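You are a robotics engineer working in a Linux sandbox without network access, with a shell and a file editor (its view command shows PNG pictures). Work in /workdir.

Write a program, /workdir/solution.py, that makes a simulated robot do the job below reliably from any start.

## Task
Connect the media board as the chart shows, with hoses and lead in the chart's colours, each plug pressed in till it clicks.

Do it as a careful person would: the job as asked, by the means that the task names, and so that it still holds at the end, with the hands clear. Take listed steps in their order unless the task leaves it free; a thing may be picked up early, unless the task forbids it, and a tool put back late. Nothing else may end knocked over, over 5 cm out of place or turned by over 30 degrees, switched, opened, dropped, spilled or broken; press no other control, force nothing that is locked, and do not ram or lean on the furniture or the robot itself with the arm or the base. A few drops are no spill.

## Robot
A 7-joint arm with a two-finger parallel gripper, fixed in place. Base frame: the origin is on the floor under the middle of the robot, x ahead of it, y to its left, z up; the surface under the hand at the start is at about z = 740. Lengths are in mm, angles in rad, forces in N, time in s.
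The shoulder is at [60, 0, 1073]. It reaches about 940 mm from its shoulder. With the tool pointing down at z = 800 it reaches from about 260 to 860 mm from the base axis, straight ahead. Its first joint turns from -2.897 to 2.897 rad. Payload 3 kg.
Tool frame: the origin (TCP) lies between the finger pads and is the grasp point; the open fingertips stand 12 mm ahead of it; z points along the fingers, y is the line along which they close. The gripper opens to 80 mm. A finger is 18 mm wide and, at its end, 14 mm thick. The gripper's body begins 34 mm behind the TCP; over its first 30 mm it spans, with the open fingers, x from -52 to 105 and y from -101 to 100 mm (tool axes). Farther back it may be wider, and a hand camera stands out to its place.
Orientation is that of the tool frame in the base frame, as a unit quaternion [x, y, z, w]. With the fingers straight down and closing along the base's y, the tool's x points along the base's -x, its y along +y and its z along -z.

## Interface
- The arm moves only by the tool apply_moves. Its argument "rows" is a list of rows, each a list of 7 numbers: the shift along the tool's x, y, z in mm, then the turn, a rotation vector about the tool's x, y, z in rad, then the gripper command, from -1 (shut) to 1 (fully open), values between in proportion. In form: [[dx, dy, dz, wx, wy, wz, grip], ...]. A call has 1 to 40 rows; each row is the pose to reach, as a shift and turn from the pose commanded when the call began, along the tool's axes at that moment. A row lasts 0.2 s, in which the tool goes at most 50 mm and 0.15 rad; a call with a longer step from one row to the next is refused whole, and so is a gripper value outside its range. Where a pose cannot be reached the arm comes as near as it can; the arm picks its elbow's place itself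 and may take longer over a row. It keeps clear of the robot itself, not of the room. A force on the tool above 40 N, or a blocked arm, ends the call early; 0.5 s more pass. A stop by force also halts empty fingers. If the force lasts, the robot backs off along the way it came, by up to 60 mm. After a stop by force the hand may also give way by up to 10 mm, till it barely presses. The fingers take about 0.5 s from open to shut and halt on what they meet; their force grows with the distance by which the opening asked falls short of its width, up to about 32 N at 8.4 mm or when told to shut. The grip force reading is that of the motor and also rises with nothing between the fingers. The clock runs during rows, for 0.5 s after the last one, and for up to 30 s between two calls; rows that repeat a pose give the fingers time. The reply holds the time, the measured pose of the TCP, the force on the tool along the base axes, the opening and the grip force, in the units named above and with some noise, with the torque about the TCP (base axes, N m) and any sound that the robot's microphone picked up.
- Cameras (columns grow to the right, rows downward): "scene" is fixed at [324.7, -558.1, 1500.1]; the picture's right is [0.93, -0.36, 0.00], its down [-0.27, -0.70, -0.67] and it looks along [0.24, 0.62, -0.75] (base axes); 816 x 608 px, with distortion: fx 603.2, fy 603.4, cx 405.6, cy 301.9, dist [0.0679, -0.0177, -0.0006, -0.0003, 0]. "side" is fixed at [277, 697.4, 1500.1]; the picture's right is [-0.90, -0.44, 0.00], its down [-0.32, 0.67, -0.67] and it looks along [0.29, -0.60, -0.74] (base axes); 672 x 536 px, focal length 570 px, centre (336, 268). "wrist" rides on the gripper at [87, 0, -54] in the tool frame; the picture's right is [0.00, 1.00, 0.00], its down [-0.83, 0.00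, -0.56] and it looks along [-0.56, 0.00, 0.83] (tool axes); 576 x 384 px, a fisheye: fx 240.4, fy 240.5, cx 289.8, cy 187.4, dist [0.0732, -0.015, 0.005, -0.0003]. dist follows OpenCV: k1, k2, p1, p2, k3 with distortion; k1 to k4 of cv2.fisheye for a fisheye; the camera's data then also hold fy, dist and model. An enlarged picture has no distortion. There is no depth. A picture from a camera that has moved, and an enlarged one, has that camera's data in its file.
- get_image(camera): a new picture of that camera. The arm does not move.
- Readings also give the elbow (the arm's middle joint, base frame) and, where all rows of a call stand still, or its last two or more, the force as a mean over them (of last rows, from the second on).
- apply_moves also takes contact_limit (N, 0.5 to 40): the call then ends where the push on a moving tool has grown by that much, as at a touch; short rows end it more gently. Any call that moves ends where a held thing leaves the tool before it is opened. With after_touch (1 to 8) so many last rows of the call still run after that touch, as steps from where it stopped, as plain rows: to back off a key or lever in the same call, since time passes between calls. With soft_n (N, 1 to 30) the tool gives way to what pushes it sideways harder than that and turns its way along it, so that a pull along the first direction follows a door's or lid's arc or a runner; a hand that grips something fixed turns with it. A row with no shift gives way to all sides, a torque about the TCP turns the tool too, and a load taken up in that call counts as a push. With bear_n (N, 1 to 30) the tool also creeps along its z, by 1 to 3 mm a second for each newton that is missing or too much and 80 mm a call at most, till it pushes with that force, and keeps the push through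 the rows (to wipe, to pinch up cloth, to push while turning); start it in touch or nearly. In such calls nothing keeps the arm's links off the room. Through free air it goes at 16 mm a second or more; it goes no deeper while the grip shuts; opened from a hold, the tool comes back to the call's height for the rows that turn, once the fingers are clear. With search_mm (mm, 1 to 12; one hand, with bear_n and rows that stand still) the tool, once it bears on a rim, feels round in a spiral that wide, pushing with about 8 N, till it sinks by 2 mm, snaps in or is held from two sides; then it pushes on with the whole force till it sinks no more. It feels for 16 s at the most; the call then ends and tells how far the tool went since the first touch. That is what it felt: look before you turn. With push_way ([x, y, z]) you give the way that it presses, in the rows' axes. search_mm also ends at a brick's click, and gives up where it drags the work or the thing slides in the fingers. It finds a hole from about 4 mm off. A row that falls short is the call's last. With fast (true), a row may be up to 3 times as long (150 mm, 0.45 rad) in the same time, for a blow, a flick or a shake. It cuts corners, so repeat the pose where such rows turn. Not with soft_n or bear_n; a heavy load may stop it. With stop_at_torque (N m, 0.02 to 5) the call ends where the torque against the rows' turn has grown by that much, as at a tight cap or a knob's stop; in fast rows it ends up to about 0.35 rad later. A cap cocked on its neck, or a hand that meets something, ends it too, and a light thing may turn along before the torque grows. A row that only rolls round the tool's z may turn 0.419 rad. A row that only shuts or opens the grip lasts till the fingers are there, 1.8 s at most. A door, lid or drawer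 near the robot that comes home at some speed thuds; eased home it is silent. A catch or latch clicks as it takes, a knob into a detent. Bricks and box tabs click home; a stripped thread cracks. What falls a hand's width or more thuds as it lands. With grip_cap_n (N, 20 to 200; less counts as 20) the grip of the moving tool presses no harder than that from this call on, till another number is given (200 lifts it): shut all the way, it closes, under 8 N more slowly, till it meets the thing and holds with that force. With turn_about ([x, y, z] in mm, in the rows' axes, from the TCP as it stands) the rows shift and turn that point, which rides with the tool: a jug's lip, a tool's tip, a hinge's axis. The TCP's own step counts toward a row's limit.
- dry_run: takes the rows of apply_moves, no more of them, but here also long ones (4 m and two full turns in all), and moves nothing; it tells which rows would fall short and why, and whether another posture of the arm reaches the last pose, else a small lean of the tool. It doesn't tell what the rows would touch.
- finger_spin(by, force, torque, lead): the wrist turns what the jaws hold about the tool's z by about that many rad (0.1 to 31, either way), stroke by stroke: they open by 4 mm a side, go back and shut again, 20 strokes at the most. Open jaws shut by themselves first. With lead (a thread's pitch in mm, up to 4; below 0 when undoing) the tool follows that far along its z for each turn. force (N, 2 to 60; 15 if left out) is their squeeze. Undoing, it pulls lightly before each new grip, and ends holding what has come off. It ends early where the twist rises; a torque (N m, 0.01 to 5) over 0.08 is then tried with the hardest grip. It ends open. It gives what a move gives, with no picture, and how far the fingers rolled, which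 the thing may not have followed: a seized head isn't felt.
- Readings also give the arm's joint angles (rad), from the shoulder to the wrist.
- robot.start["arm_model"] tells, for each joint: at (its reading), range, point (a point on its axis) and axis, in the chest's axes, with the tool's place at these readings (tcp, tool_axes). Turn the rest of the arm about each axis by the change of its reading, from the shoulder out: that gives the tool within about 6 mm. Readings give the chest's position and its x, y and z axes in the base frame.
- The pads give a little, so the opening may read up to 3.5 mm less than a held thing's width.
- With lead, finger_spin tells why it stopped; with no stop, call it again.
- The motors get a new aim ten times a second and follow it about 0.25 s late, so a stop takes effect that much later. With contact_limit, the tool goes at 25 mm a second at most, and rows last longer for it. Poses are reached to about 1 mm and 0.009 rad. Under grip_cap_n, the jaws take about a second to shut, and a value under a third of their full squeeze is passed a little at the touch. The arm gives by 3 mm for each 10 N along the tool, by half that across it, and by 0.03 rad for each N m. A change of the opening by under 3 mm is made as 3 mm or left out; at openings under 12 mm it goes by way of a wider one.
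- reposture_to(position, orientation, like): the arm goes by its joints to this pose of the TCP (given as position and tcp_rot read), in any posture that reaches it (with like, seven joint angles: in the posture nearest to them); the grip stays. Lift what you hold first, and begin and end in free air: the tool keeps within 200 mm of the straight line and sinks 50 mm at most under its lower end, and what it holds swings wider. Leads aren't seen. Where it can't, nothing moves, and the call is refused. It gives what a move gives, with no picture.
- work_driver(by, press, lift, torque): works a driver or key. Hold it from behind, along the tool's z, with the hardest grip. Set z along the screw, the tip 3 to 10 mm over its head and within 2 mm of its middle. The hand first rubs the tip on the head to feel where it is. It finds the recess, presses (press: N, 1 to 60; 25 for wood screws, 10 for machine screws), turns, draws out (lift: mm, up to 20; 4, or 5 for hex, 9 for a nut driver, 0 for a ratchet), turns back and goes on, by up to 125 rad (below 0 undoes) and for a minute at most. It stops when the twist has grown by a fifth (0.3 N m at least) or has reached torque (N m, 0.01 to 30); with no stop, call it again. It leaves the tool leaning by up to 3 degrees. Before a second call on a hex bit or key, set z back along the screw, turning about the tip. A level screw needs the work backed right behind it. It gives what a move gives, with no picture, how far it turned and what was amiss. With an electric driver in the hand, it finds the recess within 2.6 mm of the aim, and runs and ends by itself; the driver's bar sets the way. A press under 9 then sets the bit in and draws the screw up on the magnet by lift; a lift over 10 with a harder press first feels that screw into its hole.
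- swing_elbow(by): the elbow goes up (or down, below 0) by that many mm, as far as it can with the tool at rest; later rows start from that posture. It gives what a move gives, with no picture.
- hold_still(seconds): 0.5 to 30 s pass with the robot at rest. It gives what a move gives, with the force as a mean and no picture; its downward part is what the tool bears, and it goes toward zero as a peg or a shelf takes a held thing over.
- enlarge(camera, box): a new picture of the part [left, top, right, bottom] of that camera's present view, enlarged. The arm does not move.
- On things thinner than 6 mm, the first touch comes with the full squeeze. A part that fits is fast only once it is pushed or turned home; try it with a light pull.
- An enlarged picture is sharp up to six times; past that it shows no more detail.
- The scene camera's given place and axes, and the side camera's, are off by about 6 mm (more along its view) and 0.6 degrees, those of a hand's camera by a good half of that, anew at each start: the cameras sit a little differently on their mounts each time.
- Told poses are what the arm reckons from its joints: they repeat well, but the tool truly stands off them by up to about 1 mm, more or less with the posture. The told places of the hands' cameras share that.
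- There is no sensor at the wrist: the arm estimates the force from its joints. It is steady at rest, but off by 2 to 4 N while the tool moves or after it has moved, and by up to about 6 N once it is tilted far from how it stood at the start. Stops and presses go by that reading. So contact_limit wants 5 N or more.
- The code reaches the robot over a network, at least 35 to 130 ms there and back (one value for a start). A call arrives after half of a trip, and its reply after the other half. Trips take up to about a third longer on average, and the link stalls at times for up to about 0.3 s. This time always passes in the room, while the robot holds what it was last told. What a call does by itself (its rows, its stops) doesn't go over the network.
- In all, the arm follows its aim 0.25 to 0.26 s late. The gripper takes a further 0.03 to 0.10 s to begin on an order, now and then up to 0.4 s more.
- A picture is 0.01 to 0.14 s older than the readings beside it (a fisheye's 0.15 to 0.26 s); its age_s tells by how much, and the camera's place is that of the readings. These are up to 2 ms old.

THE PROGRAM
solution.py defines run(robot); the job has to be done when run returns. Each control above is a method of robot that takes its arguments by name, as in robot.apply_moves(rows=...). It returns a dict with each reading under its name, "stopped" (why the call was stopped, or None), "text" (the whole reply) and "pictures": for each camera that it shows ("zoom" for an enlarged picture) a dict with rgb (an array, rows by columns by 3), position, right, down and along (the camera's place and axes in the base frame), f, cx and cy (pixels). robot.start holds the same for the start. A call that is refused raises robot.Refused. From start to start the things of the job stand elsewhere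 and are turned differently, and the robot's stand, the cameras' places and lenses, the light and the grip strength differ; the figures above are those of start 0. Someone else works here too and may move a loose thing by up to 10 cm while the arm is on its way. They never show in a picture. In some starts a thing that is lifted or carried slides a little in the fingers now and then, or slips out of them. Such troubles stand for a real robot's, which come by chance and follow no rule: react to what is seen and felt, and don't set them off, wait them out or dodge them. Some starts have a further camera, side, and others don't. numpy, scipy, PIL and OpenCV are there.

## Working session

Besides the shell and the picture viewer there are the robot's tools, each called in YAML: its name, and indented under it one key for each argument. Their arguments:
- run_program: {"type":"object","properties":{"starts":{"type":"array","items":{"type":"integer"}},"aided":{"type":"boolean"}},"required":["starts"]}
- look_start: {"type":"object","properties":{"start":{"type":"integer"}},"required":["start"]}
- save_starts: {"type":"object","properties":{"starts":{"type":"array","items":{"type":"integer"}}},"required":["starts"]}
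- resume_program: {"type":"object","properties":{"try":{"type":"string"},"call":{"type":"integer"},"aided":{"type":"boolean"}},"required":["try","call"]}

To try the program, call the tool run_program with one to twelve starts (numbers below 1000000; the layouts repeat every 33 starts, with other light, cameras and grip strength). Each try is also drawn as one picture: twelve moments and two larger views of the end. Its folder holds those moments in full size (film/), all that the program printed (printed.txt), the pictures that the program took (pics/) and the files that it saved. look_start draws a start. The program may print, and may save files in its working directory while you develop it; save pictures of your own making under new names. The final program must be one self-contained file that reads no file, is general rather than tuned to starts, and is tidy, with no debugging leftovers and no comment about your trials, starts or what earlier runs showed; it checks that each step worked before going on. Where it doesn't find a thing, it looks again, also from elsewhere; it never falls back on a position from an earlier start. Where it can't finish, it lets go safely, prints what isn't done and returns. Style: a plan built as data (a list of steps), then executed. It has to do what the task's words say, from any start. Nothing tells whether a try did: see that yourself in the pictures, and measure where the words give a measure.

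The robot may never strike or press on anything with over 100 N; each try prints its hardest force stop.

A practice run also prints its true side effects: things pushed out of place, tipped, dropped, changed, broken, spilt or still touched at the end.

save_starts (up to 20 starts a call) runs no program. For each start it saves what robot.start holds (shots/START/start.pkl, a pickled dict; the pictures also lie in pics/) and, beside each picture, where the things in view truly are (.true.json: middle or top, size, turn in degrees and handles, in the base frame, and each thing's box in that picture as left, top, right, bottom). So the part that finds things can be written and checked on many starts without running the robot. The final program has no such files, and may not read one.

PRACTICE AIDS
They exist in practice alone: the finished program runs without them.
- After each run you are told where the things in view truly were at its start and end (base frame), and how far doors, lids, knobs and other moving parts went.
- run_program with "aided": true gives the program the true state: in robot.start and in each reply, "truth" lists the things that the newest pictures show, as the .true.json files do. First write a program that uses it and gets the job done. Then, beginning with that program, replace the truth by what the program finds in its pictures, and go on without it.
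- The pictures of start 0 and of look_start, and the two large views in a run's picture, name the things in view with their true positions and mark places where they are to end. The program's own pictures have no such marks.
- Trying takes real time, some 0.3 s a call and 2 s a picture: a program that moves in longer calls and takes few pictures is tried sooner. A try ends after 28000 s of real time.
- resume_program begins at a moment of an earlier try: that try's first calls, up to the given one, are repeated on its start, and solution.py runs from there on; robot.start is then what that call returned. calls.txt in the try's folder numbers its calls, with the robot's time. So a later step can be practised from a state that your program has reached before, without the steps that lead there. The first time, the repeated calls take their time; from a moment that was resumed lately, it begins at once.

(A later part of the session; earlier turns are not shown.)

```bash
cd /workdir && cat src/60_room.py src/65_ways.py
```

```text
# ---------------------------------------------------------------- room for the hand

OPEN_GAP = 23.0


def hand_boxes(gap):
    """The hand as boxes in the tool frame, the six of the fingers first: their bounds and their axes."""
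    g = gap / 2
    fingers = [(-9, 9, g, g + 14, -6, 12), (-10, 10, g, g + 20, -18, -6), (-11, 11, g, g + 27, -34, -18)]
    fingers += [(x0, x1, -y1, -y0, z0, z1) for x0, x1, y0, y1, z0, z1 in fingers]
    body = [(-19, 19, -101, 101, -55, -34), (-25, 25, -101, 101, -80, -55), (-32, 32, -101, 101, -105, -80),
            (-52, -25, -21, 21, -82, -46), (-50, 50, -50, 50, -260, -108)]
    camera = [(26, 54, -13, 13, -117, -91), (-27, 26, -5, 5, -110, -88)]
    axes = [np.eye(3)] * len(fingers + body) + [turn([0, 1, 0], -34)] * len(camera)
    return np.array(fingers + body + camera, float).reshape(-1, 3, 2), np.array(axes)


def hand_distances(points, gap):
    """The distance of each tool-frame point from each box of the hand; it is negative inside."""
    bounds, axes = hand_boxes(gap)
    points = (points @ axes).swapaxes(0, 1)
    beyond = np.maximum(bounds[:, :, 0] - points, points - bounds[:, :, 1])
    return norm(np.maximum(beyond, 0)) + np.minimum(beyond.max(-1), 0)


def bow(one, other, count=40):
    """The likely course of a hose between two plugs."""
    t = np.linspace(0, 1, count)[:, None]
    for reach in range(20, 260, 10):
        knots = one.collar, one.collar - reach * one.axis, other.collar - reach * other.axis, other.collar
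        curve = sum(weight * t ** n * (1 - t) ** (3 - n) * knots[n] for n, weight in enumerate((1, 3, 3, 1)))
        if norm(np.diff(curve, axis=0)).sum() > HOSE_LENGTH:
            break
    return curve


def wrist_heading(heading, place):
    """The heading, counted within the range through which the wrist can turn at this place."""
    least = azimuth(place) - 135
    return (heading - least) % 360 + least


def heading_and_lean(pose):
    """Splits a tool pose into its heading and its lean (a rotation vector)."""
    _, _, z, w = Rotation.from_matrix(pose.axes @ upright(pose.at, 0).axes.T).as_quat()
    heading = wrist_heading(2 * np.degrees(np.arctan2(z, w)), pose.at)
    return heading, rotvec(pose.axes @ upright(pose.at, heading).axes.T)


def blend(one, other, part):
    """A pose between two others, turning the way that keeps the wrist off its stops."""
    heading, lean = (a + (b - a) * part for a, b in zip(heading_and_lean(one), heading_and_lean(other)))
    pose = upright(one.at + (other.at - one.at) * part, heading)
    return Pose(pose.at, Rotation.from_rotvec(lean).as_matrix() @ pose.axes)


def holding(held, at, axis, closing):
    """The tool pose that puts a held plug (tool frame) at a place and axis, the fingers closing along a direction."""
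    def frame(origin, first, second):
        third = unit(np.cross(first, second))
        return Pose(origin, np.column_stack([first, np.cross(third, first), third]))
    return frame(at, axis, closing) @ frame(held.at, held.axis, [0, 1, 0]).inverse()


def leaning(held, at, heading, tilt=0, side=0):
    """The tool pose that holds a plug tip down with this heading, its hose end then tilted toward a side."""
    tipped = turn(toward(side + 90), tilt)
    return holding(held, at, tipped @ -UP, tipped @ toward(heading + 90))


def above(pose, distance):
    """The pose raised as steeply as the plane between the fingers allows."""
    closing = pose.axes[:, 1]
    return pose.shifted(distance * unit(UP - closing[2] * closing))


def fingertip_hold(slant, back):
    """A plug in the fingertips, slanted against the fingers so that its hose passes the palm."""
    axis = turn([0, 1, 0], slant) @ UP
    return Plug(back * axis + 9 * np.cross(axis, [0, 1, 0]), axis)


class Board:
    """The measured board, with what has been plugged into it."""

    def __init__(self, frame):
        self.frame = frame
        self.seated = {}
        self.hoses = {}
        layers = [(PLATE, PLATE_TOP), *itertools.product(BLOCKS.values(), (BLOCK_TOP, BLOCK_TOP - 13))]
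        faces = [grid(np.linspace(x0, x1, (x1 - x0) // 7), np.linspace(y0, y1, (y1 - y0) // 7), [top]).reshape(-1, 3)
                 for (x0, x1, y0, y1), top in layers]
        rims = [socket_points() + 9.7 * toward(angle) for angle in range(0, 360, 45)]
        self.solid = frame.outer(np.vstack(faces + rims))

    def mouth(self, socket):
        return self.frame.outer([*SOCKETS[socket], SOCKET_TOP])

    def plug_in(self, socket):
        return Plug(self.mouth(socket) + BODY_HALF * UP, -UP)

    def toward(self, degrees):
        return self.frame.axes @ toward(degrees)

    def height_over(self, points):
        """How far points are over the bench, plate or block under them."""
        x, y, z = np.moveaxis(self.frame.inner(points), -1, 0)
        top = np.zeros_like(z)
        for (x0, x1, y0, y1), level in [(PLATE, PLATE_TOP), *((block, BLOCK_TOP) for block in BLOCKS.values())]:
            top = np.where((x > x0) & (x < x1) & (y > y0) & (y < y1), level, top)
        return z - top

    def unlikely(self, at, axis):
        """A penalty for loose plugs that would be sunk in something, afloat, or pointing upward."""
        low = np.minimum(self.height_over(at) - 7, self.height_over(at + TIP_END * axis) - 2)
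        return 0.02 * np.maximum(0, -1.5 - low) + 0.04 * ramp(low, 2, 12) + 0.1 * ramp(axis[:, 2], 0.05, 0.6)

    def settled(self, plug):
        """The plug as seen; one that is nearly flat on the bench is taken to be just that."""
        height = plug.at[2] - self.frame.at[2]
        if height > 10 or abs(plug.axis[2]) > 0.15:
            return plug
        return Plug(plug.at + (BODY_RADIUS - height) * UP, unit(plug.axis * [1, 1, 0]), plug.fit)

    def clutter(self, views, plug, colour):
        """Points on top of the other hoses and plugs that lie on the bench around a plug."""
        x, y, _ = self.frame.inner(plug.at)
        span = np.arange(-170, 171, 2)
        cells = grid(x + span, y + span, [5])[:, :, 0]
        plan = self.frame.outer(cells)
        along = (plan - plug.at) @ plug.axis
        aside = norm(plan - plug.at - np.clip(along, -170, TIP_END)[..., None] * plug.axis)
        samples = [view.sample(plan, view.balanced()) for view in views]
        taken = np.zeros(along.shape, bool)
        for name in COLOURS:
            seen = np.min([likeness(rgb, name) for rgb in samples], axis=0) > 0.5
            taken |= seen & ((aside > 22) if name == colour else (aside > 12) | (along < COLLAR_END - 6))
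        taken &= (cells[..., 0] > BENCH[0] + 4) & (cells[..., 1] < BENCH[3] - 4) & (self.height_over(plan) > 0)
        taken = cv2.morphologyEx(taken.astype(np.uint8), cv2.MORPH_OPEN, np.ones((2, 2)))
        thick = cv2.morphologyEx(taken, cv2.MORPH_OPEN, np.ones((6, 6)))
        return np.vstack([plan[taken > 0] + UP, plan[thick > 0] + 5 * UP, plan[thick > 0] + 9 * UP])

    def clearance(self, pose, gap):
        """How far the fingers, and the rest of the hand, are from anything hard. The fingers may near the bench."""
        plugs = [self.mouth(socket) + height * UP + 7 * toward(angle)
                 for socket in self.seated for height in (12, 24, 34) for angle in (0, 90, 180, 270)]
        points = pose.inner(np.vstack([self.solid, *plugs]))
        points = points[(np.abs(points[:, 1]) < 125) & (points[:, 2] < 35) & (np.abs(points[:, 0] - 30) < 105)]
        apart = hand_distances(points, gap).min(0, initial=22.0)
        bounds, axes = hand_boxes(gap)
        corners = np.array([list(itertools.product(*box)) for box in bounds]) @ axes.transpose(0, 2, 1)
        x, y, z = np.moveaxis(self.frame.inner(pose.outer(corners)), -1, 0)
        chart = np.maximum(0.9 * (92 + 0.49 * z - x), z - 275)
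        neighbours = np.maximum(np.minimum(y - BENCH[2], BENCH[3] + 90 - y), z - np.where(y < 0, 170, 90))
        z[:6] += 5
        apart = np.minimum(apart, np.minimum(z, np.minimum(chart, neighbours)).min(1))
        return apart[:6].min(), apart[6:].min()

    def hose_clearance(self, pose, gap, but=None):
        """How far the hand is from the hoses that stand on the board."""
        curves = [curve for socket, curve in self.hoses.items() if socket != but]
        return hand_distances(pose.inner(np.vstack(curves)), gap).min() - 3 if curves else np.inf


# ---------------------------------------------------------------- planning the hand's ways

OVER = 24.0
ROLL = 85.0
FLAT_HOLDS = ((37, 7), (40, 8), (43, 8.5), (46, 8.5))
STEEP_HOLDS = ((65, 4), (90, 0))


@dataclass
class Step:
    """One plug to press in. Directions are azimuths in the board's frame.

    The hand looks along the heading as it presses. For a hose's first plug, tail tells where the other end is
    to come to rest; for its second plug, mate names the socket of the first.
    """
    colour: str
    socket: str
    heading: float
    tail: float = None
    mate: str = None


@dataclass
class Grasp:
    """A way to take a plug: the tool's pose, the plug in the tool frame, and how awkward it is."""
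    plug: Plug
    pose: Pose
    held: Plug
    cost: float


def shortfall(value, wanted):
    return max(0.0, wanted - value)


def route(board, begin, goal):
    """A way for the empty hand between two poses, as low as is clear."""
    count = int(max(3, norm(goal.at - begin.at) / 35, abs(heading_and_lean(goal)[0] - heading_and_lean(begin)[0]) / 18))
    direct = [blend(begin, goal, part) for part in np.linspace(0, 1, count + 1)]
    for height in (0, 120, 170, 220, 270):
        way = [pose.shifted(UP * shortfall(pose.at[2], board.frame.at[2] + height)) for pose in direct]
        if all(min(board.clearance(pose, OPEN_GAP)) > 15 and board.hose_clearance(pose, OPEN_GAP) > 22 for pose in way[1:-1]):
            break
    return way + [goal]


def grasps(board, step, plug, clutter, holds=FLAT_HOLDS):
    """The ways to take a plug that leave the hand clear of hard things, best first."""
    plug = board.settled(plug)
    heading = wrist_heading(azimuth(-plug.axis), plug.at)
    behind = (plug.at - clutter) @ plug.axis
    covered = behind[(behind > 20) & (norm(np.cross(plug.at - clutter, plug.axis)) < 8)].min(initial=170)
    found = []
    for (slant, back), roll in itertools.product(holds, range(-72, 73, 6)):
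        held = fingertip_hold(slant, back)
        pose = holding(held, plug.at, plug.axis, turn(plug.axis, roll) @ toward(heading + 90))
        fingers, hand = board.clearance(pose, OPEN_GAP)
        if fingers < 1.5 or hand < 3 or min(board.clearance(above(pose, 30), OPEN_GAP)) < 2:
            continue
        crowding = shortfall(hand_distances(pose.inner(clutter), OPEN_GAP).min(initial=9), 2.5)
        cost = (roll ** 2 / 400 + 2 * abs(slant - 38) + 3 * shortfall(fingers, 5) + 2 * shortfall(hand, 8) + 20 * crowding
                + shortfall(board.hose_clearance(pose, OPEN_GAP), 0))
        if step.mate:
            pivot = board.mouth(step.mate)
            swing = azimuth(board.mouth(step.socket) - pivot) % 360 - azimuth(plug.at - pivot) % 360
            cost += 0.15 * abs(step.heading - heading + roll - 2 * swing)
        else:
            cost += 0.03 * abs(heading - 70) + 0.15 * (170 - covered)
        found.append(Grasp(plug, pose, held, cost))
    return sorted(found, key=lambda grasp: grasp.cost)


def seats(board, step, held, heading):
    """A few tool poses, about this heading, with which the held plug is home in its socket; best first."""
    rated = []
    for off, lean in itertools.product(range(-36, 37, 2), (0, 2, 4)):
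        closing = board.toward(heading + off + 90)
        axis = turn(closing, lean) @ -UP
        pose = holding(held, board.plug_in(step.socket).at - 18 * (UP + axis), axis, closing)
        fingers, hand = board.clearance(pose, OPEN_GAP)
        if min(fingers, hand) > 1:
            rated.append((abs(off) + 12 * lean + 2 * shortfall(hand, 6)
                          + shortfall(board.hose_clearance(pose, OPEN_GAP, step.mate), 3), pose))
    found = []
    for _, pose in sorted(rated, key=lambda seat: seat[0]):
        if all(angle_between(pose, other) > 11 for other in found):
            found.append(pose)
    return found


def hose_landing(board, step, held, seat, side):
    """Turns a hanging hose to the step's side and lowers it: being stiff, it sets its tail down by itself."""
    mouth, final = board.mouth(step.socket), heading_and_lean(seat)[0]
    tail = azimuth(board.toward(step.tail)) % 360
    roll = min(tail - final, ROLL)
    top = mouth + 50 * toward(tail) + 333 * UP
    top[:2] *= max(1, 700 / norm(top[:2]))
    way = [leaning(held, top, heading - roll, 10, heading) for heading in np.linspace(side, tail, 4)]
    return way + [leaning(held, mouth + out * toward(tail) + height * UP, tail - roll, tilt, tail)
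                  for out, height, tilt in ((65, 240, 10), (60, 120, 10), (30, 70, 5), (8, 42, 0))]


def lead_landing(board, step, held, seat, side):
    """Sets the tail of the limp lead down on the open bench, and trails it from there to the socket."""
    mouth, final = board.mouth(step.socket), heading_and_lean(seat)[0]
    return [leaning(held, mouth + out * board.toward(step.tail) + height * UP, final + 25 * part, 35 * part, final + 70 * part)
            for out, height, part in ((170, 275, 1), (245, 215, 1), (245, 160, 1), (160, 130, 1), (80, 100, 1),
                                      (30, 65, 0.6), (8, 42, 0.2))]


def first_way(board, step, grasp, seat):
    """Lifts a hose by one plug, bends it aside, and sets its tail down while the plug comes over the socket.

    A hose keeps the way that it was first bent. So the plug is rolled while it is still level, and only then
    set upright: the tail then hangs beside the hand and lands in front of the board.
    """
    held = grasp.held
    lying = wrist_heading(azimuth(-grasp.plug.axis), grasp.plug.at)
    pivot = board.frame.outer([-130, 0.5 * SOCKETS[step.socket][1] + 110, 320])
    side = azimuth(pivot) + 50
    station = pivot - 130 * toward(side)
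    landing = (lead_landing if step.colour == 'black' else hose_landing)(board, step, held, seat, side)
    x, y, _ = board.frame.inner(grasp.plug.at + 220 * toward(lying))
    hanging = board.frame.outer([np.clip(x, -230, -140), np.clip(y, -250, 220), 300])
    lifted = hanging - 130 * toward(lying)
    way = [above(grasp.pose, 25)]
    way += [leaning(held, grasp.plug.at + (lifted - grasp.plug.at) * [onward, onward, up], lying, 90, lying)
            for onward, up in ((0.15, 0.38), (0.55, 0.7))]
    for part in np.linspace(0, 1, 2 + int(abs(side - lying) / 35)):
        heading = lying + part * (side - lying)
        way.append(leaning(held, hanging + part * (pivot - hanging) - 130 * toward(heading), heading, 90, heading))
    way += [leaning(held, station + onward * (landing[0].at - station), side - part * ROLL, tilt, side)
            for part, tilt, onward in ((0.5, 85, 0), (0.9, 70, 0), (1.1, 50, 0.15), (1.1, 20, 0.5))]
    return way + landing + [seat.shifted(OVER * UP)]


def second_way(board, step, grasp, seat):
    """Swings the free plug round its seated mate and brings it over the socket."""
    over = seat.shifted(45 * UP)
    lifted = above(grasp.pose, 40)
    pivot = board.frame.inner(board.mouth(step.mate))
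    ends = board.frame.inner([lifted.at, over.at]) - pivot
    way = [above(grasp.pose, 25), lifted]
    for part in np.linspace(0, 1, 7):
        angle = np.interp(part, [0, 1], [azimuth(end) % 360 for end in ends])
        place = pivot + np.interp(part, [0, 1], norm(ends[:, :2])) * toward(angle)
        way.append(Pose(board.frame.outer([*place[:2], 135 if part else 110]), blend(lifted, over, part).axes))
    return way + [over, seat.shifted(OVER * UP)]


def clearing_ways(board, step, grasp, clutter):
    """Ways to draw a plug out to the open bench and lay it down there, best first."""
    at = grasp.plug.at
    if step.mate:
        outward = np.array([board.toward(angle) for angle in range(150, 195, 3)])
        places = board.mouth(step.mate) + 195 * outward + (BODY_RADIUS + 1.5 - SOCKET_TOP) * UP
        detour = norm(places - board.hoses[step.mate][-1])
    else:
        onward = np.arange(40, 140, 10) * (1 if grasp.plug.axis[1] > 0 else -1)
        lines = np.clip(board.frame.inner(at)[1] + onward, -440, 360)
        places = board.frame.outer(grid(np.arange(-270, -195, 10), lines, [BODY_RADIUS + 1.5]).reshape(-1, 3))
        outward = unit((grasp.plug.axis + (places - at) / 300) * [0.5, 1, 0])
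        detour = norm(places - at)
    room = norm(places[:, None] - clutter).min(1, initial=45)
    lifted = above(grasp.pose, 45)
    for best in np.argsort(0.2 * detour - room)[:9:3]:
        laid = holding(grasp.held, places[best], outward[best], np.cross(outward[best], UP))
        yield [above(grasp.pose, 25), lifted, laid.shifted((lifted.at - laid.at) * UP), above(laid, 25), laid]
```

```bash
cd /workdir && cat src/70_job.py dev.py
```

```text
# ---------------------------------------------------------------- the job

PLAN = [
    Step('blue', 'filter in', 53, tail=153), Step('blue', 'supply cold', -15, mate='filter in'),
    Step('red', 'switch out', 67, tail=148), Step('red', 'supply warm', -5, mate='switch out'),
    Step('black', 'switch sig', 5, tail=178), Step('black', 'supply alarm', -20, mate='switch sig'),
    Step('yellow', 'valve in', 45, tail=130), Step('yellow', 'supply gas', 0, mate='valve in'),
    Step('blue', 'torch cold', 63, tail=157), Step('blue', 'filter out', 30, mate='torch cold'),
    Step('red', 'switch in', 43, tail=138), Step('yellow', 'torch gas', 58, tail=148),
    Step('red', 'torch warm', 40, mate='switch in'), Step('yellow', 'valve out', 15, mate='torch gas'),
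]
# The pushes that press a plug home: how far the yielding arm aims past the rim, and how it tilts the plug.
PRESSES = [(7, 0, 0), (18, 0, 0), (22, 0, 0), (23, -2, 0), (23, 2, 0), (24, 0, 1.5), (24, 0, -1.5), (25, -4, 0), (25, 4, 0),
           (28, 0, 0), (28, -2, 0)]
LOOKING_HEIGHT = 245.0
TRIES = 5


class Job:
    def __init__(self, robot):
        self.robot = robot
        self.arm = Arm(robot)
        self.board = None
        self.way_back = []
        self.tried = []

    def find_board(self):
        arm = self.arm
        fit, frame = max((spot_board(View(picture)) for picture in self.robot.start['pictures'].values()),
                         key=lambda found: found[0])
        stations = [(600, 100), (550, 350), (550, -200)]
        if frame:
            stations.insert(0, frame.at[:2] - 110 * unit(frame.at[:2]))
        for x, y in stations:
            arm.move(upright([x, y, BENCH_HEIGHT + 350], 0), rest=2)
            fit, frame = spot_board(arm.overview())
            if fit > 0.5 and self.measure_board(frame):
                return
        raise Trouble('the board was not found')

    def measure_board(self, frame):
        sightings = []
        for place, heading, lean, target in (((-70, -190, 200), 70, 0, -115), ((-70, -115, 170), 0, 22, -115),
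                                             ((-50, -20, 200), -50, 0, -115), ((-50, 20, 200), 60, 0, 115),
                                             ((-130, 115, 190), 0, -12, 115), ((-90, 190, 200), -50, 0, 115)):
            pose = upright(place, heading)
            pose = frame @ Pose(pose.at, turn([0, 1, 0], lean) @ pose.axes)
            if not self.arm.reaches(pose):
                pose = frame @ upright(place, heading)
            self.arm.move(pose, rest=2)
            view = self.arm.look(frame.outer([0, target, SOCKET_TOP]), 115)
            sightings += [(view, socket, view.project(ring)) for socket, ring in name_rings(ring_centres(view, frame), frame)]
        if len(sightings) < 24:
            return False
        mount, frame, misfit = adjust_board(sightings, frame)
        if misfit > 1.0:
            return False
        self.arm.mount, self.board = mount, Board(frame)
        return True

    def travel(self, goal, **options):
        self.arm.move(*route(self.board, self.arm.aim, goal), **options)

    def views_of(self, target, radius):
        """Two wrist pictures of a place, from left and right of the line from the robot to it."""
        arm, heading = self.arm, azimuth(target)
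        places = [target + turn(UP, heading) @ [-85, aside, 0] for aside in (100, -100)]
        views = []
        for place in sorted(places, key=lambda place: norm(place - arm.pose.at)):
            place = np.clip(norm(place[:2]), 400, 770) * unit(place[:2])
            station = upright([*place, self.board.frame.at[2] + LOOKING_HEIGHT], heading)
            self.travel(station, gap=80, rest=2)
            if abs(arm.joints[2]) > 0.6 or abs(arm.joints[4]) > 1.0:
                self.note('unwind', arm.joints)
                arm.unwind(station)
                self.note('unwound', arm.joints)
            views.append(arm.look(target, radius))
        return views

    def sightings(self, step):
        """Looks at one place after another for the step's plug; yields the views and the plugs that may be it."""
        board = self.board
        y = SOCKETS[step.mate or step.socket][1]
        if step.mate:
            likely = [(*board.frame.inner(board.hoses[step.mate][-1])[:2], 85, 65)]
            others = [(x, y + aside, 125, 80) for x in (-170, 50) for aside in (130, -130)]
        else:
            likely = sorted(((-170, middle, 175, 23) for middle in (280, -30, -340)), key=lambda zone: -zone[1] * y)
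            others = [(0, middle, 150, 75) for middle in (300, 0, -300)]
        found = False
        for zone in likely + others:
            if found and zone in others:
                return
            x, y, half, top = zone
            views = self.views_of(board.frame.outer([x, y, top / 3]), min(half + 35, 170))
            plugs = Sight(views, step.colour).plugs(board.frame, (max(x - half, BENCH[0]), y - half, 5), (x + half, y + half, top),
                                                    board.unlikely)
            self.note('plugs', views, plugs, step)
            plugs = [plug for plug in plugs if self.belongs(step, plug)]
            found = found or bool(plugs)
            yield views, plugs

    def belongs(self, step, plug):
        """Whether a plug of the right colour can be the one that the step needs."""
        board = self.board
        if plug.fit < (0.61 if step.colour == 'black' else 0.55):
            return False
        if any(norm(plug.at - board.plug_in(socket).at) < 20 for socket in board.seated):
            return False
        if not step.mate:
            return True
        out = plug.at - board.mouth(step.mate)
        last = sum(other.colour == step.colour and other.socket not in board.seated for other in PLAN) == 1
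        return norm(out) < 300 if last else norm(out) < 255 and unit(out) @ plug.axis > 0.1 and plug.axis[2] < -0.25

    def feasible(self, options, ways_of, leeway=None):
        """The first of the (grasp, views, clutter) options that the arm can carry out, with its way onward."""
        arm, board = self.arm, self.board
        refused = []
        for grasp, views, clutter in options:
            if len(refused) > 7 or any(norm(grasp.plug.at - other.plug.at) < 15 and angle_between(other.pose, grasp.pose) < 14
                                       for other in refused):
                continue
            refused.append(grasp)
            approach = [*route(board, arm.aim, above(grasp.pose, 70))[::2], grasp.pose]
            if not arm.reaches(*approach, leeway=leeway):
                self.note('unreachable', 'approach', leeway)
                continue
            for way in itertools.islice(ways_of(grasp, clutter), 4):
                if min(min(board.clearance(pose, 15)) for pose in way[1:-1]) > 4:
                    if arm.reaches(*approach, *way, leeway=leeway):
                        self.note('plan', arm.linkage.follow(arm.joints, [arm.aim, *approach, *way[:-1]])[-1])
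                        return grasp, views, way
                    self.note('unreachable', 'way', leeway)
        return None

    def ranked(self, step, seen, holds):
        """(grasp, views, clutter) options for the plugs seen, best first; what has failed before comes later."""
        options = [(grasp, views, clutter) for plug, views, clutter in seen for grasp in grasps(self.board, step, plug, clutter, holds)]
        for (grasp, _, _), other in itertools.product(options, self.tried):
            if norm(grasp.plug.at - other.plug.at) < 10:
                grasp.cost += 40 if angle_between(grasp.pose, other.pose) < 14 else 20
        return sorted(options, key=lambda option: option[0].cost)

    def choose(self, step):
        """Finds the step's plug, and picks a grasp and a way to the socket. A plug that lies too tight is drawn out."""
        board = self.board

        def to_socket(grasp, _):
            for seat in seats(board, step, grasp.held, step.heading):
                yield (second_way if step.mate else first_way)(board, step, grasp, seat) + [seat]

        seen = []
        for views, plugs in self.sightings(step):
            here = [(plug, views, board.clutter(views, plug, step.colour)) for plug in plugs]
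            options = self.ranked(step, here, FLAT_HOLDS)
            self.note('costs', [round(option[0].cost) for option in options[:6]])
            choice = self.feasible([option for option in options if option[0].cost < 45], to_socket, leeway=0.12)
            if choice:
                return choice
            seen += here
        if not seen:
            raise Trouble('its plug was not found')
        choice = self.feasible([option for option in self.ranked(step, seen, FLAT_HOLDS) if option[0].cost < 110], to_socket)
        if choice:
            return choice
        choice = self.feasible(self.ranked(step, seen, STEEP_HOLDS), lambda grasp, clutter: clearing_ways(board, step, grasp, clutter))
        if not choice:
            raise Trouble('its plug lies where it cannot be taken')
        grasp, views, way = choice
        self.take(step, grasp, views)
        self.carry(way[:-1])
        self.way_back = way[-2:]
        raise Trouble('its plug had to be drawn clear first')

    def lower(self, pose):
        """Brings the hand down the last bit; it stops at a touch."""
        self.arm.move(above(pose, 3), step=6, contact_limit=10)
        self.arm.move(pose, step=1.5, contact_limit=10, pressing=True)

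    def take(self, step, grasp, views):
        """Checks from close by that the plug is still there, and grips it."""
        arm, board = self.arm, self.board
        self.travel(above(grasp.pose, 70), gap=OPEN_GAP, rest=2)
        close = arm.look(grasp.plug.at, 55)
        plug = Sight([*views, close], step.colour).refine(grasp.plug, board.unlikely)
        near = Sight([close], step.colour).score(plug.at[None], plug.axis[None], 1.2)[0]
        self.note('plugs', [*views, close], [plug], step)
        self.note('near', round(near, 2), round(grasp.cost), round(heading_and_lean(grasp.pose)[0]), round(np.degrees(np.arccos(grasp.held.axis[2]))))
        if near < 0.45:
            raise Trouble('its plug is no longer where it was seen')
        self.tried.append(grasp)
        plug = board.settled(plug)
        pose = holding(grasp.held, plug.at, plug.axis, grasp.pose.axes[:, 1])
        arm.move(above(pose, 22))
        self.lower(pose)
        self.note('down', pose)
        arm.move(arm.aim, gap=0)
        if not self.holds():
            raise Trouble('the fingers did not get the plug')
        self.way_back = [above(pose, 1)]

    def holds(self):
        return self.arm.grip == -1 and 11.5 < self.arm.gap < 16.5

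    def carry(self, way):
        """Moves the held plug along a way, and keeps the way back."""
        try:
            self.arm.move(*way, step=30, rest=2)
        finally:
            got = np.argmin([norm(pose.at - self.arm.pose.at) + 100 * norm(rotvec(pose.axes.T @ self.arm.pose.axes)) for pose in way])
            self.way_back = way[got::-1] + self.way_back
        if not self.holds():
            raise Trouble('the plug slipped out of the fingers')

    def plug_in_hand(self, step, held):
        """Measures where the plug sits in the fingers."""
        arm = self.arm
        view = arm.look(arm.pose.outer(held.at + 3 * held.axis), 33)
        view.pose = arm.eye @ arm.mount
        seen = Sight([view], step.colour).held(held)
        self.note('held', view, seen, held, step)
        return Plug(seen.at * [1, 0.3, 1], unit(seen.axis * [1, 0, 1]), seen.fit)

    def press(self, seat, socket):
        """Presses the held plug toward its seat, rocking it a little if it sticks; tells whether it clicked."""
        arm = self.arm
        rim = seat.shifted((TIP_END - BODY_HALF) * UP)
        arm.move(rim.shifted(7 * UP), step=15)
        arm.move(rim.shifted(3 * UP))
        for depth, pitch, roll in PRESSES:
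            rock = turn(rim.axes[:, 1], pitch) @ turn(np.cross(rim.axes[:, 1], UP), roll)
            lever = rim.at - self.board.mouth(socket) - 4 * UP
            reply = arm.move(Pose(rim.at - depth * UP + rock @ lever - lever, rock @ rim.axes), step=3, rest=1, pressing=True)
            self.note('press', rim, (depth, pitch, roll), reply)
            clicked = 'snap' in reply['text']
            on_rim = arm.pose.at[2] > rim.at[2] - 2.5 and arm.force[2] > 10
            if clicked or on_rim or reply['stopped'] or arm.force[2] > 33:
                break
        arm.move(arm.pose, step=4, pressing=True)
        return clicked

    def insert(self, step, held):
        arm, board = self.arm, self.board
        heading = azimuth(arm.aim.axes[:, 1] @ board.frame.axes) - 90
        for _ in range(3):
            held = self.plug_in_hand(step, held)
            seat = next((seat for seat in seats(board, step, held, heading) if arm.reaches(seat.shifted(OVER * UP), seat)), None)
            if seat is None:
                raise Trouble('the plug has turned too far in the fingers')
            self.note('seat', round(azimuth(seat.axes[:, 1]) - 90), np.degrees(seat.axes @ held.axis)[:2], np.array(board.clearance(seat, 22)), round(board.hose_clearance(seat, 22, step.mate), 0))
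            if self.press(seat, step.socket):
                return
            arm.move(seat.shifted(OVER * UP), step=5, rest=2)
            if not self.holds():
                break
        raise Trouble('the plug did not click')

    def connect(self, step):
        arm, board = self.arm, self.board
        grasp, views, way = self.choose(step)
        self.take(step, grasp, views)
        self.carry(way[:-1])
        self.insert(step, grasp.held)
        self.way_back = []
        board.seated[step.socket] = step.colour
        if step.mate:
            board.hoses[step.mate] = bow(board.plug_in(step.mate), board.plug_in(step.socket))
        else:
            tail = board.toward(step.tail - 6)
            resting = Plug(board.mouth(step.socket) + 200 * tail - 32 * UP, unit(tail - UP))
            board.hoses[step.socket] = bow(board.plug_in(step.socket), resting)
        arm.move(arm.aim, gap=OPEN_GAP, pressing=True)
        back = arm.aim.shifted(-70 * arm.aim.axes[:, 2])
        arm.move(back, back.shifted(20 * UP - 50 * back.axes[:, 2]))
        self.note('done', step)

    def let_go(self):
        """Puts a held plug back where it came from, opens the fingers and lifts them clear."""
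        arm = self.arm
        way, self.way_back = self.way_back, []
        if self.holds() and len(way) > 1:
            try:
                arm.move(*way[:-1], step=30)
                self.lower(way[-1])
            except Trouble as trouble:
                print(f'While putting a plug down: {trouble}.')
        arm.move(arm.pose, gap=max(arm.gap, OPEN_GAP), pressing=True)
        arm.move(above(arm.pose, shortfall(self.board.height_over(arm.pose.at), 90)), pressing=True)

    def carry_out(self, step):
        """Does a step, trying it anew after trouble."""
        self.tried = []
        for _ in range(TRIES):
            if step.socket in self.board.seated or (step.mate and step.mate not in self.board.seated):
                return
            try:
                self.connect(step)
            except (Trouble, self.robot.Refused) as trouble:
                print(f'{step.socket}: {trouble}.')
                self.note('TROUBLE', step.socket, trouble, self.arm.gap)
                self.let_go()

    def inspect(self):
        """Looks whether each plug that has clicked is still home."""
        board = self.board
        for side in (-1, 1):
            views = []
            for aside in (-1, 0, 1):
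                pose = upright([-130, side * 113 + aside * 60, 175], 0)
                self.travel(board.frame @ Pose(pose.at, turn(UP, -25 * aside) @ turn([0, 1, 0], -22) @ pose.axes), gap=80, rest=2)
                views.append(self.arm.look(board.frame.outer([-20, side * 110, SOCKET_TOP]), 115))
            for socket, colour in list(board.seated.items()):
                if SOCKETS[socket][1] * side > 0:
                    plug = board.plug_in(socket)
                    rises = np.arange(-3, 14, 0.5)
                    fits = Sight(views, colour).score(plug.at + rises[:, None] * UP, np.tile(plug.axis, (len(rises), 1)), 0.8)
                    self.note('check', socket, round(fits.max(), 2), rises[fits.argmax()])

    def note(self, *what):
        pass


def run(robot):
    job = Job(robot)
    job.find_board()
    job.note('board')
    for step in PLAN:
        job.carry_out(step)
    job.inspect()


# ---- development hooks
import pickle as _pk, time as _tm
np.set_printoptions(suppress=True,precision=1,linewidth=200)
_N=[0]; _T0=_tm.time()
def _save(v,**kw):
    _pk.dump(dict(lens=v.lens,at=v.pose.at,axes=v.pose.axes,**kw),open('v%03d.pkl'%_N[0],'wb')); v.n=_N[0]; _N[0]+=1; return v
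_look=Arm.look; _over=Arm.overview; _read=Arm.read
Arm.look=lambda s,t,r:_save(_look(s,t,r),target=t,radius=r,tcp=s.pose.at,R=s.pose.axes,time=s.time)
Arm.overview=lambda s:_save(_over(s),tcp=s.pose.at,R=s.pose.axes,time=s.time)
def _rd(s,r): s.time=r['time']; s.reply=r; return _read(s,r)
Arm.read=_rd
def u8(a): return np.ascontiguousarray((np.clip(a,0,1)*255).astype(np.uint8))
def crop(v,p,r=42,size=220,lead=False,txt=''):
    ray=unit(p.at-v.pose.at); a=unit(np.cross(v.pose.axes[:,1],ray)); b=np.cross(ray,a); g=np.linspace(-r,r,size)
    im=u8(v.sample(p.at+g[None,:,None]*a+g[:,None,None]*b))
    s=unit(np.cross(p.axis,ray)); m=np.cross(p.axis,s); t,c,h=LEAD_RADII if lead else HOSE_RADII
    def px(X):
        d=X-v.pose.at; d=d/(d@ray)[:,None]*norm(p.at-v.pose.at); return ((np.c_[d@a,d@b]+r)/(2*r)*(size-1)*16).astype(np.int32)
    for t0,t1,R in [(-36,COLLAR_END,h),(COLLAR_END,-BODY_HALF,c),(-BODY_HALF,BODY_HALF,BODY_RADIUS),(BODY_HALF,TIP_END,t)]:
        for sg in (-1,1): cv2.polylines(im,[px(np.array([p.at+k*p.axis+sg*R*s for k in (t0,t1)]))],False,(0,255,0),1,cv2.LINE_AA,4)
    an=np.linspace(0,6.283,20)[:,None]
    for k,R in [(-BODY_HALF,BODY_RADIUS),(BODY_HALF,BODY_RADIUS),(TIP_END,t-1.6)]: cv2.polylines(im,[px(p.at+k*p.axis+R*(np.cos(an)*s+np.sin(an)*m))],False,(0,255,0),1,cv2.LINE_AA,4)
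    cv2.putText(im,txt or '%.2f v%d'%(p.fit,getattr(v,'n',-1)),(2,12),0,.45,(255,0,255),1); return im

_CR=[]
def _extra(r): return [l for l in r['text'].split(chr(10)) if not l.startswith(('time','posit','tcp_rot','contact_f','wrist_t','finger_g','grip_f','joint','elbow','chest','mean f'))]
def _reaches(s,*g,leeway=None):
    if leeway:
        m=s.linkage.leeway(s.joints,[s.aim,*g]); s.dry='leeway %.2f'%m; s.dryn=len(g)
        if m<leeway: return False
    s.dry=s.robot.dry_run(rows=s.rows(g))['text']; s.dryn=len(g); return 'every row is in reach' in s.dry
Arm.reaches=_reaches
def _sheet():
    n=(len(_CR)+8)//9*9; ims=_CR+[_CR[0]*0]*(n-len(_CR)); cv2.imwrite('crops.png',np.vstack([np.hstack(ims[i:i+9]) for i in range(0,n,9)])[...,::-1])
def _log(*a): print(*a,file=open('log.txt','a'))
SIDE=True; _TR=[0]; MAXTR=4
def _note(job,kind,*a):
    arm=job.arm; B=job.board; t='%5.1f'%arm.time
    if kind=='board':
        _pk.dump((B.frame.at,B.frame.axes,(arm.mount.at,arm.mount.axes)),open('board.pkl','wb')); _log(t,'board',B.frame.at,arm.mount.at)
    elif kind=='plugs':
        V,P,st=a; _log(t,' plugs',st.colour,[v.n for v in V],' | '.join('%.2f %s %d %d'%(p.fit,B.frame.inner(p.at),azimuth(p.axis),np.degrees(np.arcsin(p.axis[2]))) for p in P[:4]))
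        if P: _CR.append(crop(V[-1],P[0],size=200,lead=st.colour=='black')); _sheet()
    elif kind=='held':
        v,s,h,st=a; n=np.cross(h.axis,[0,1,0]); d=s.tip-h.tip
        _log(t,' held v%d fit %.2f tip along %.1f n %.1f y %.1f pitch %.1f gap %.1f'%(v.n,s.fit,d@h.axis,d@n,d[1],np.degrees(s.axis@n),arm.gap),arm.joints); _CR.append(crop(v,s,r=30,size=200,lead=st.colour=='black')); _sheet()
    elif kind=='down': _log(t,' down err',arm.pose.at-a[0].at,arm.force,_extra(arm.reply),arm.joints)
    elif kind=='press': _log(t,' press',*a[1],arm.pose.at-a[0].at,np.degrees(rotvec(a[0].axes.T@arm.pose.axes)),arm.force,arm.gap,_extra(a[2]))
    elif kind=='unreachable': _log(t,' unreachable',*a,arm.dryn,arm.dry[:300])
    elif kind=='done':
        _log(t,'DONE',a[0].socket,'wall %d'%(_tm.time()-_T0),'call',_CALLS[0]); _pk.dump(_plain({k:v for k,v in vars(B).items() if k not in ('solid',)}),open('state%02d.pkl'%len(B.seated),'wb'))
        if SIDE and 'side' in job.robot.start['pictures']:
            v=View(job.robot.start['pictures']['side']); c=v.project(B.frame.outer([-60,SOCKETS[a[0].socket][1]*.8,70])); h=260*v.lens['f']/norm(B.frame.at-v.pose.at); H,W=v.rgb.shape[:2]
            p=job.robot.enlarge(camera='side',box=[int(max(0,c[0]-h)),int(max(0,c[1]-h*.75)),int(min(W,c[0]+h)),int(min(H,c[1]+h*.75))])['pictures']['zoom']; cv2.imwrite('s%02d.png'%len(B.seated),p['rgb'][...,::-1])
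    else:
        _log(t,kind,*a)
        if kind=='TROUBLE':
            _TR[0]+=1; cv2.imwrite('t%02d.png'%_TR[0],job.robot.get_image(camera='side' if 'side' in job.robot.start['pictures'] else 'scene')['pictures'].popitem()[1]['rgb'][...,::-1])
            if _TR[0]>=MAXTR: raise RuntimeError('enough')
Job.note=_note


def _plain(o):
    if isinstance(o,Pose): return ('Pose',o.at,o.axes)
    if isinstance(o,Plug): return ('Plug',o.at,o.axis,o.fit)
    if isinstance(o,dict): return {k:_plain(v) for k,v in o.items()}
    if isinstance(o,list): return [_plain(v) for v in o]
    return o
def _rich(o):
    if isinstance(o,tuple) and o and isinstance(o[0],str) and o[0] in ('Pose','Plug'): return {'Pose':Pose,'Plug':Plug}[o[0]](*o[1:])
    if isinstance(o,dict): return {k:_rich(v) for k,v in o.items()}
    if isinstance(o,list): return [_rich(v) for v in o]
    return o
_CALLS=[0]
class _Proxy:
    def __init__(s,r): s.r=r; s.start=dict(r.start); s.Refused=r.Refused
    def __getattr__(s,n):
        def f(**k):
            o=getattr(s.r,n)(**k); _CALLS[0]+=1
            if o.get('stopped') or 'thud' in o['text'] or 'out of reach' in o['text']: _log('   !!',o.get('time'),n,o.get('stopped'),_extra(o))
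            return o
        return f
def _restore(robot,run,k):
    st=_pk.load(open('/workdir/runs/%s/start.pkl'%run,'rb')); robot.start['pictures']=st['pictures']; robot.start['arm_model']=st['arm_model']; _pk.dump(st,open('start.pkl','wb'))
    job=Job(robot); a=job.arm
    a.eye=Pose(np.array(st['position'],float),Rotation.from_quat(st['tcp_rot']).as_matrix()).inverse()@a.wrist.told
    at,R,(ma,mR)=_pk.load(open('/workdir/runs/%s/board.pkl'%run,'rb'))
    job.board=Board(Pose(at,R)); a.mount=Pose(ma,mR); a.grip=a.gap/40-1; job.note('board')
    if k: vars(job.board).update(_rich(_pk.load(open('/workdir/runs/%s/state%02d.pkl'%(run,k),'rb'))))
    return job
_run=run; RESUME=None; UPTO=14
def run(robot):
    import traceback
    robot=_Proxy(robot); del PLAN[UPTO:]
    try:
        if RESUME:
            job=_restore(robot,*RESUME[:2]); _CALLS[0]=RESUME[2]
            for step in PLAN:
                job.carry_out(step)
        else:
            _pk.dump(robot.start,open('start.pkl','wb')); _run(robot)
    except Exception: _log(traceback.format_exc()[-700:])
```

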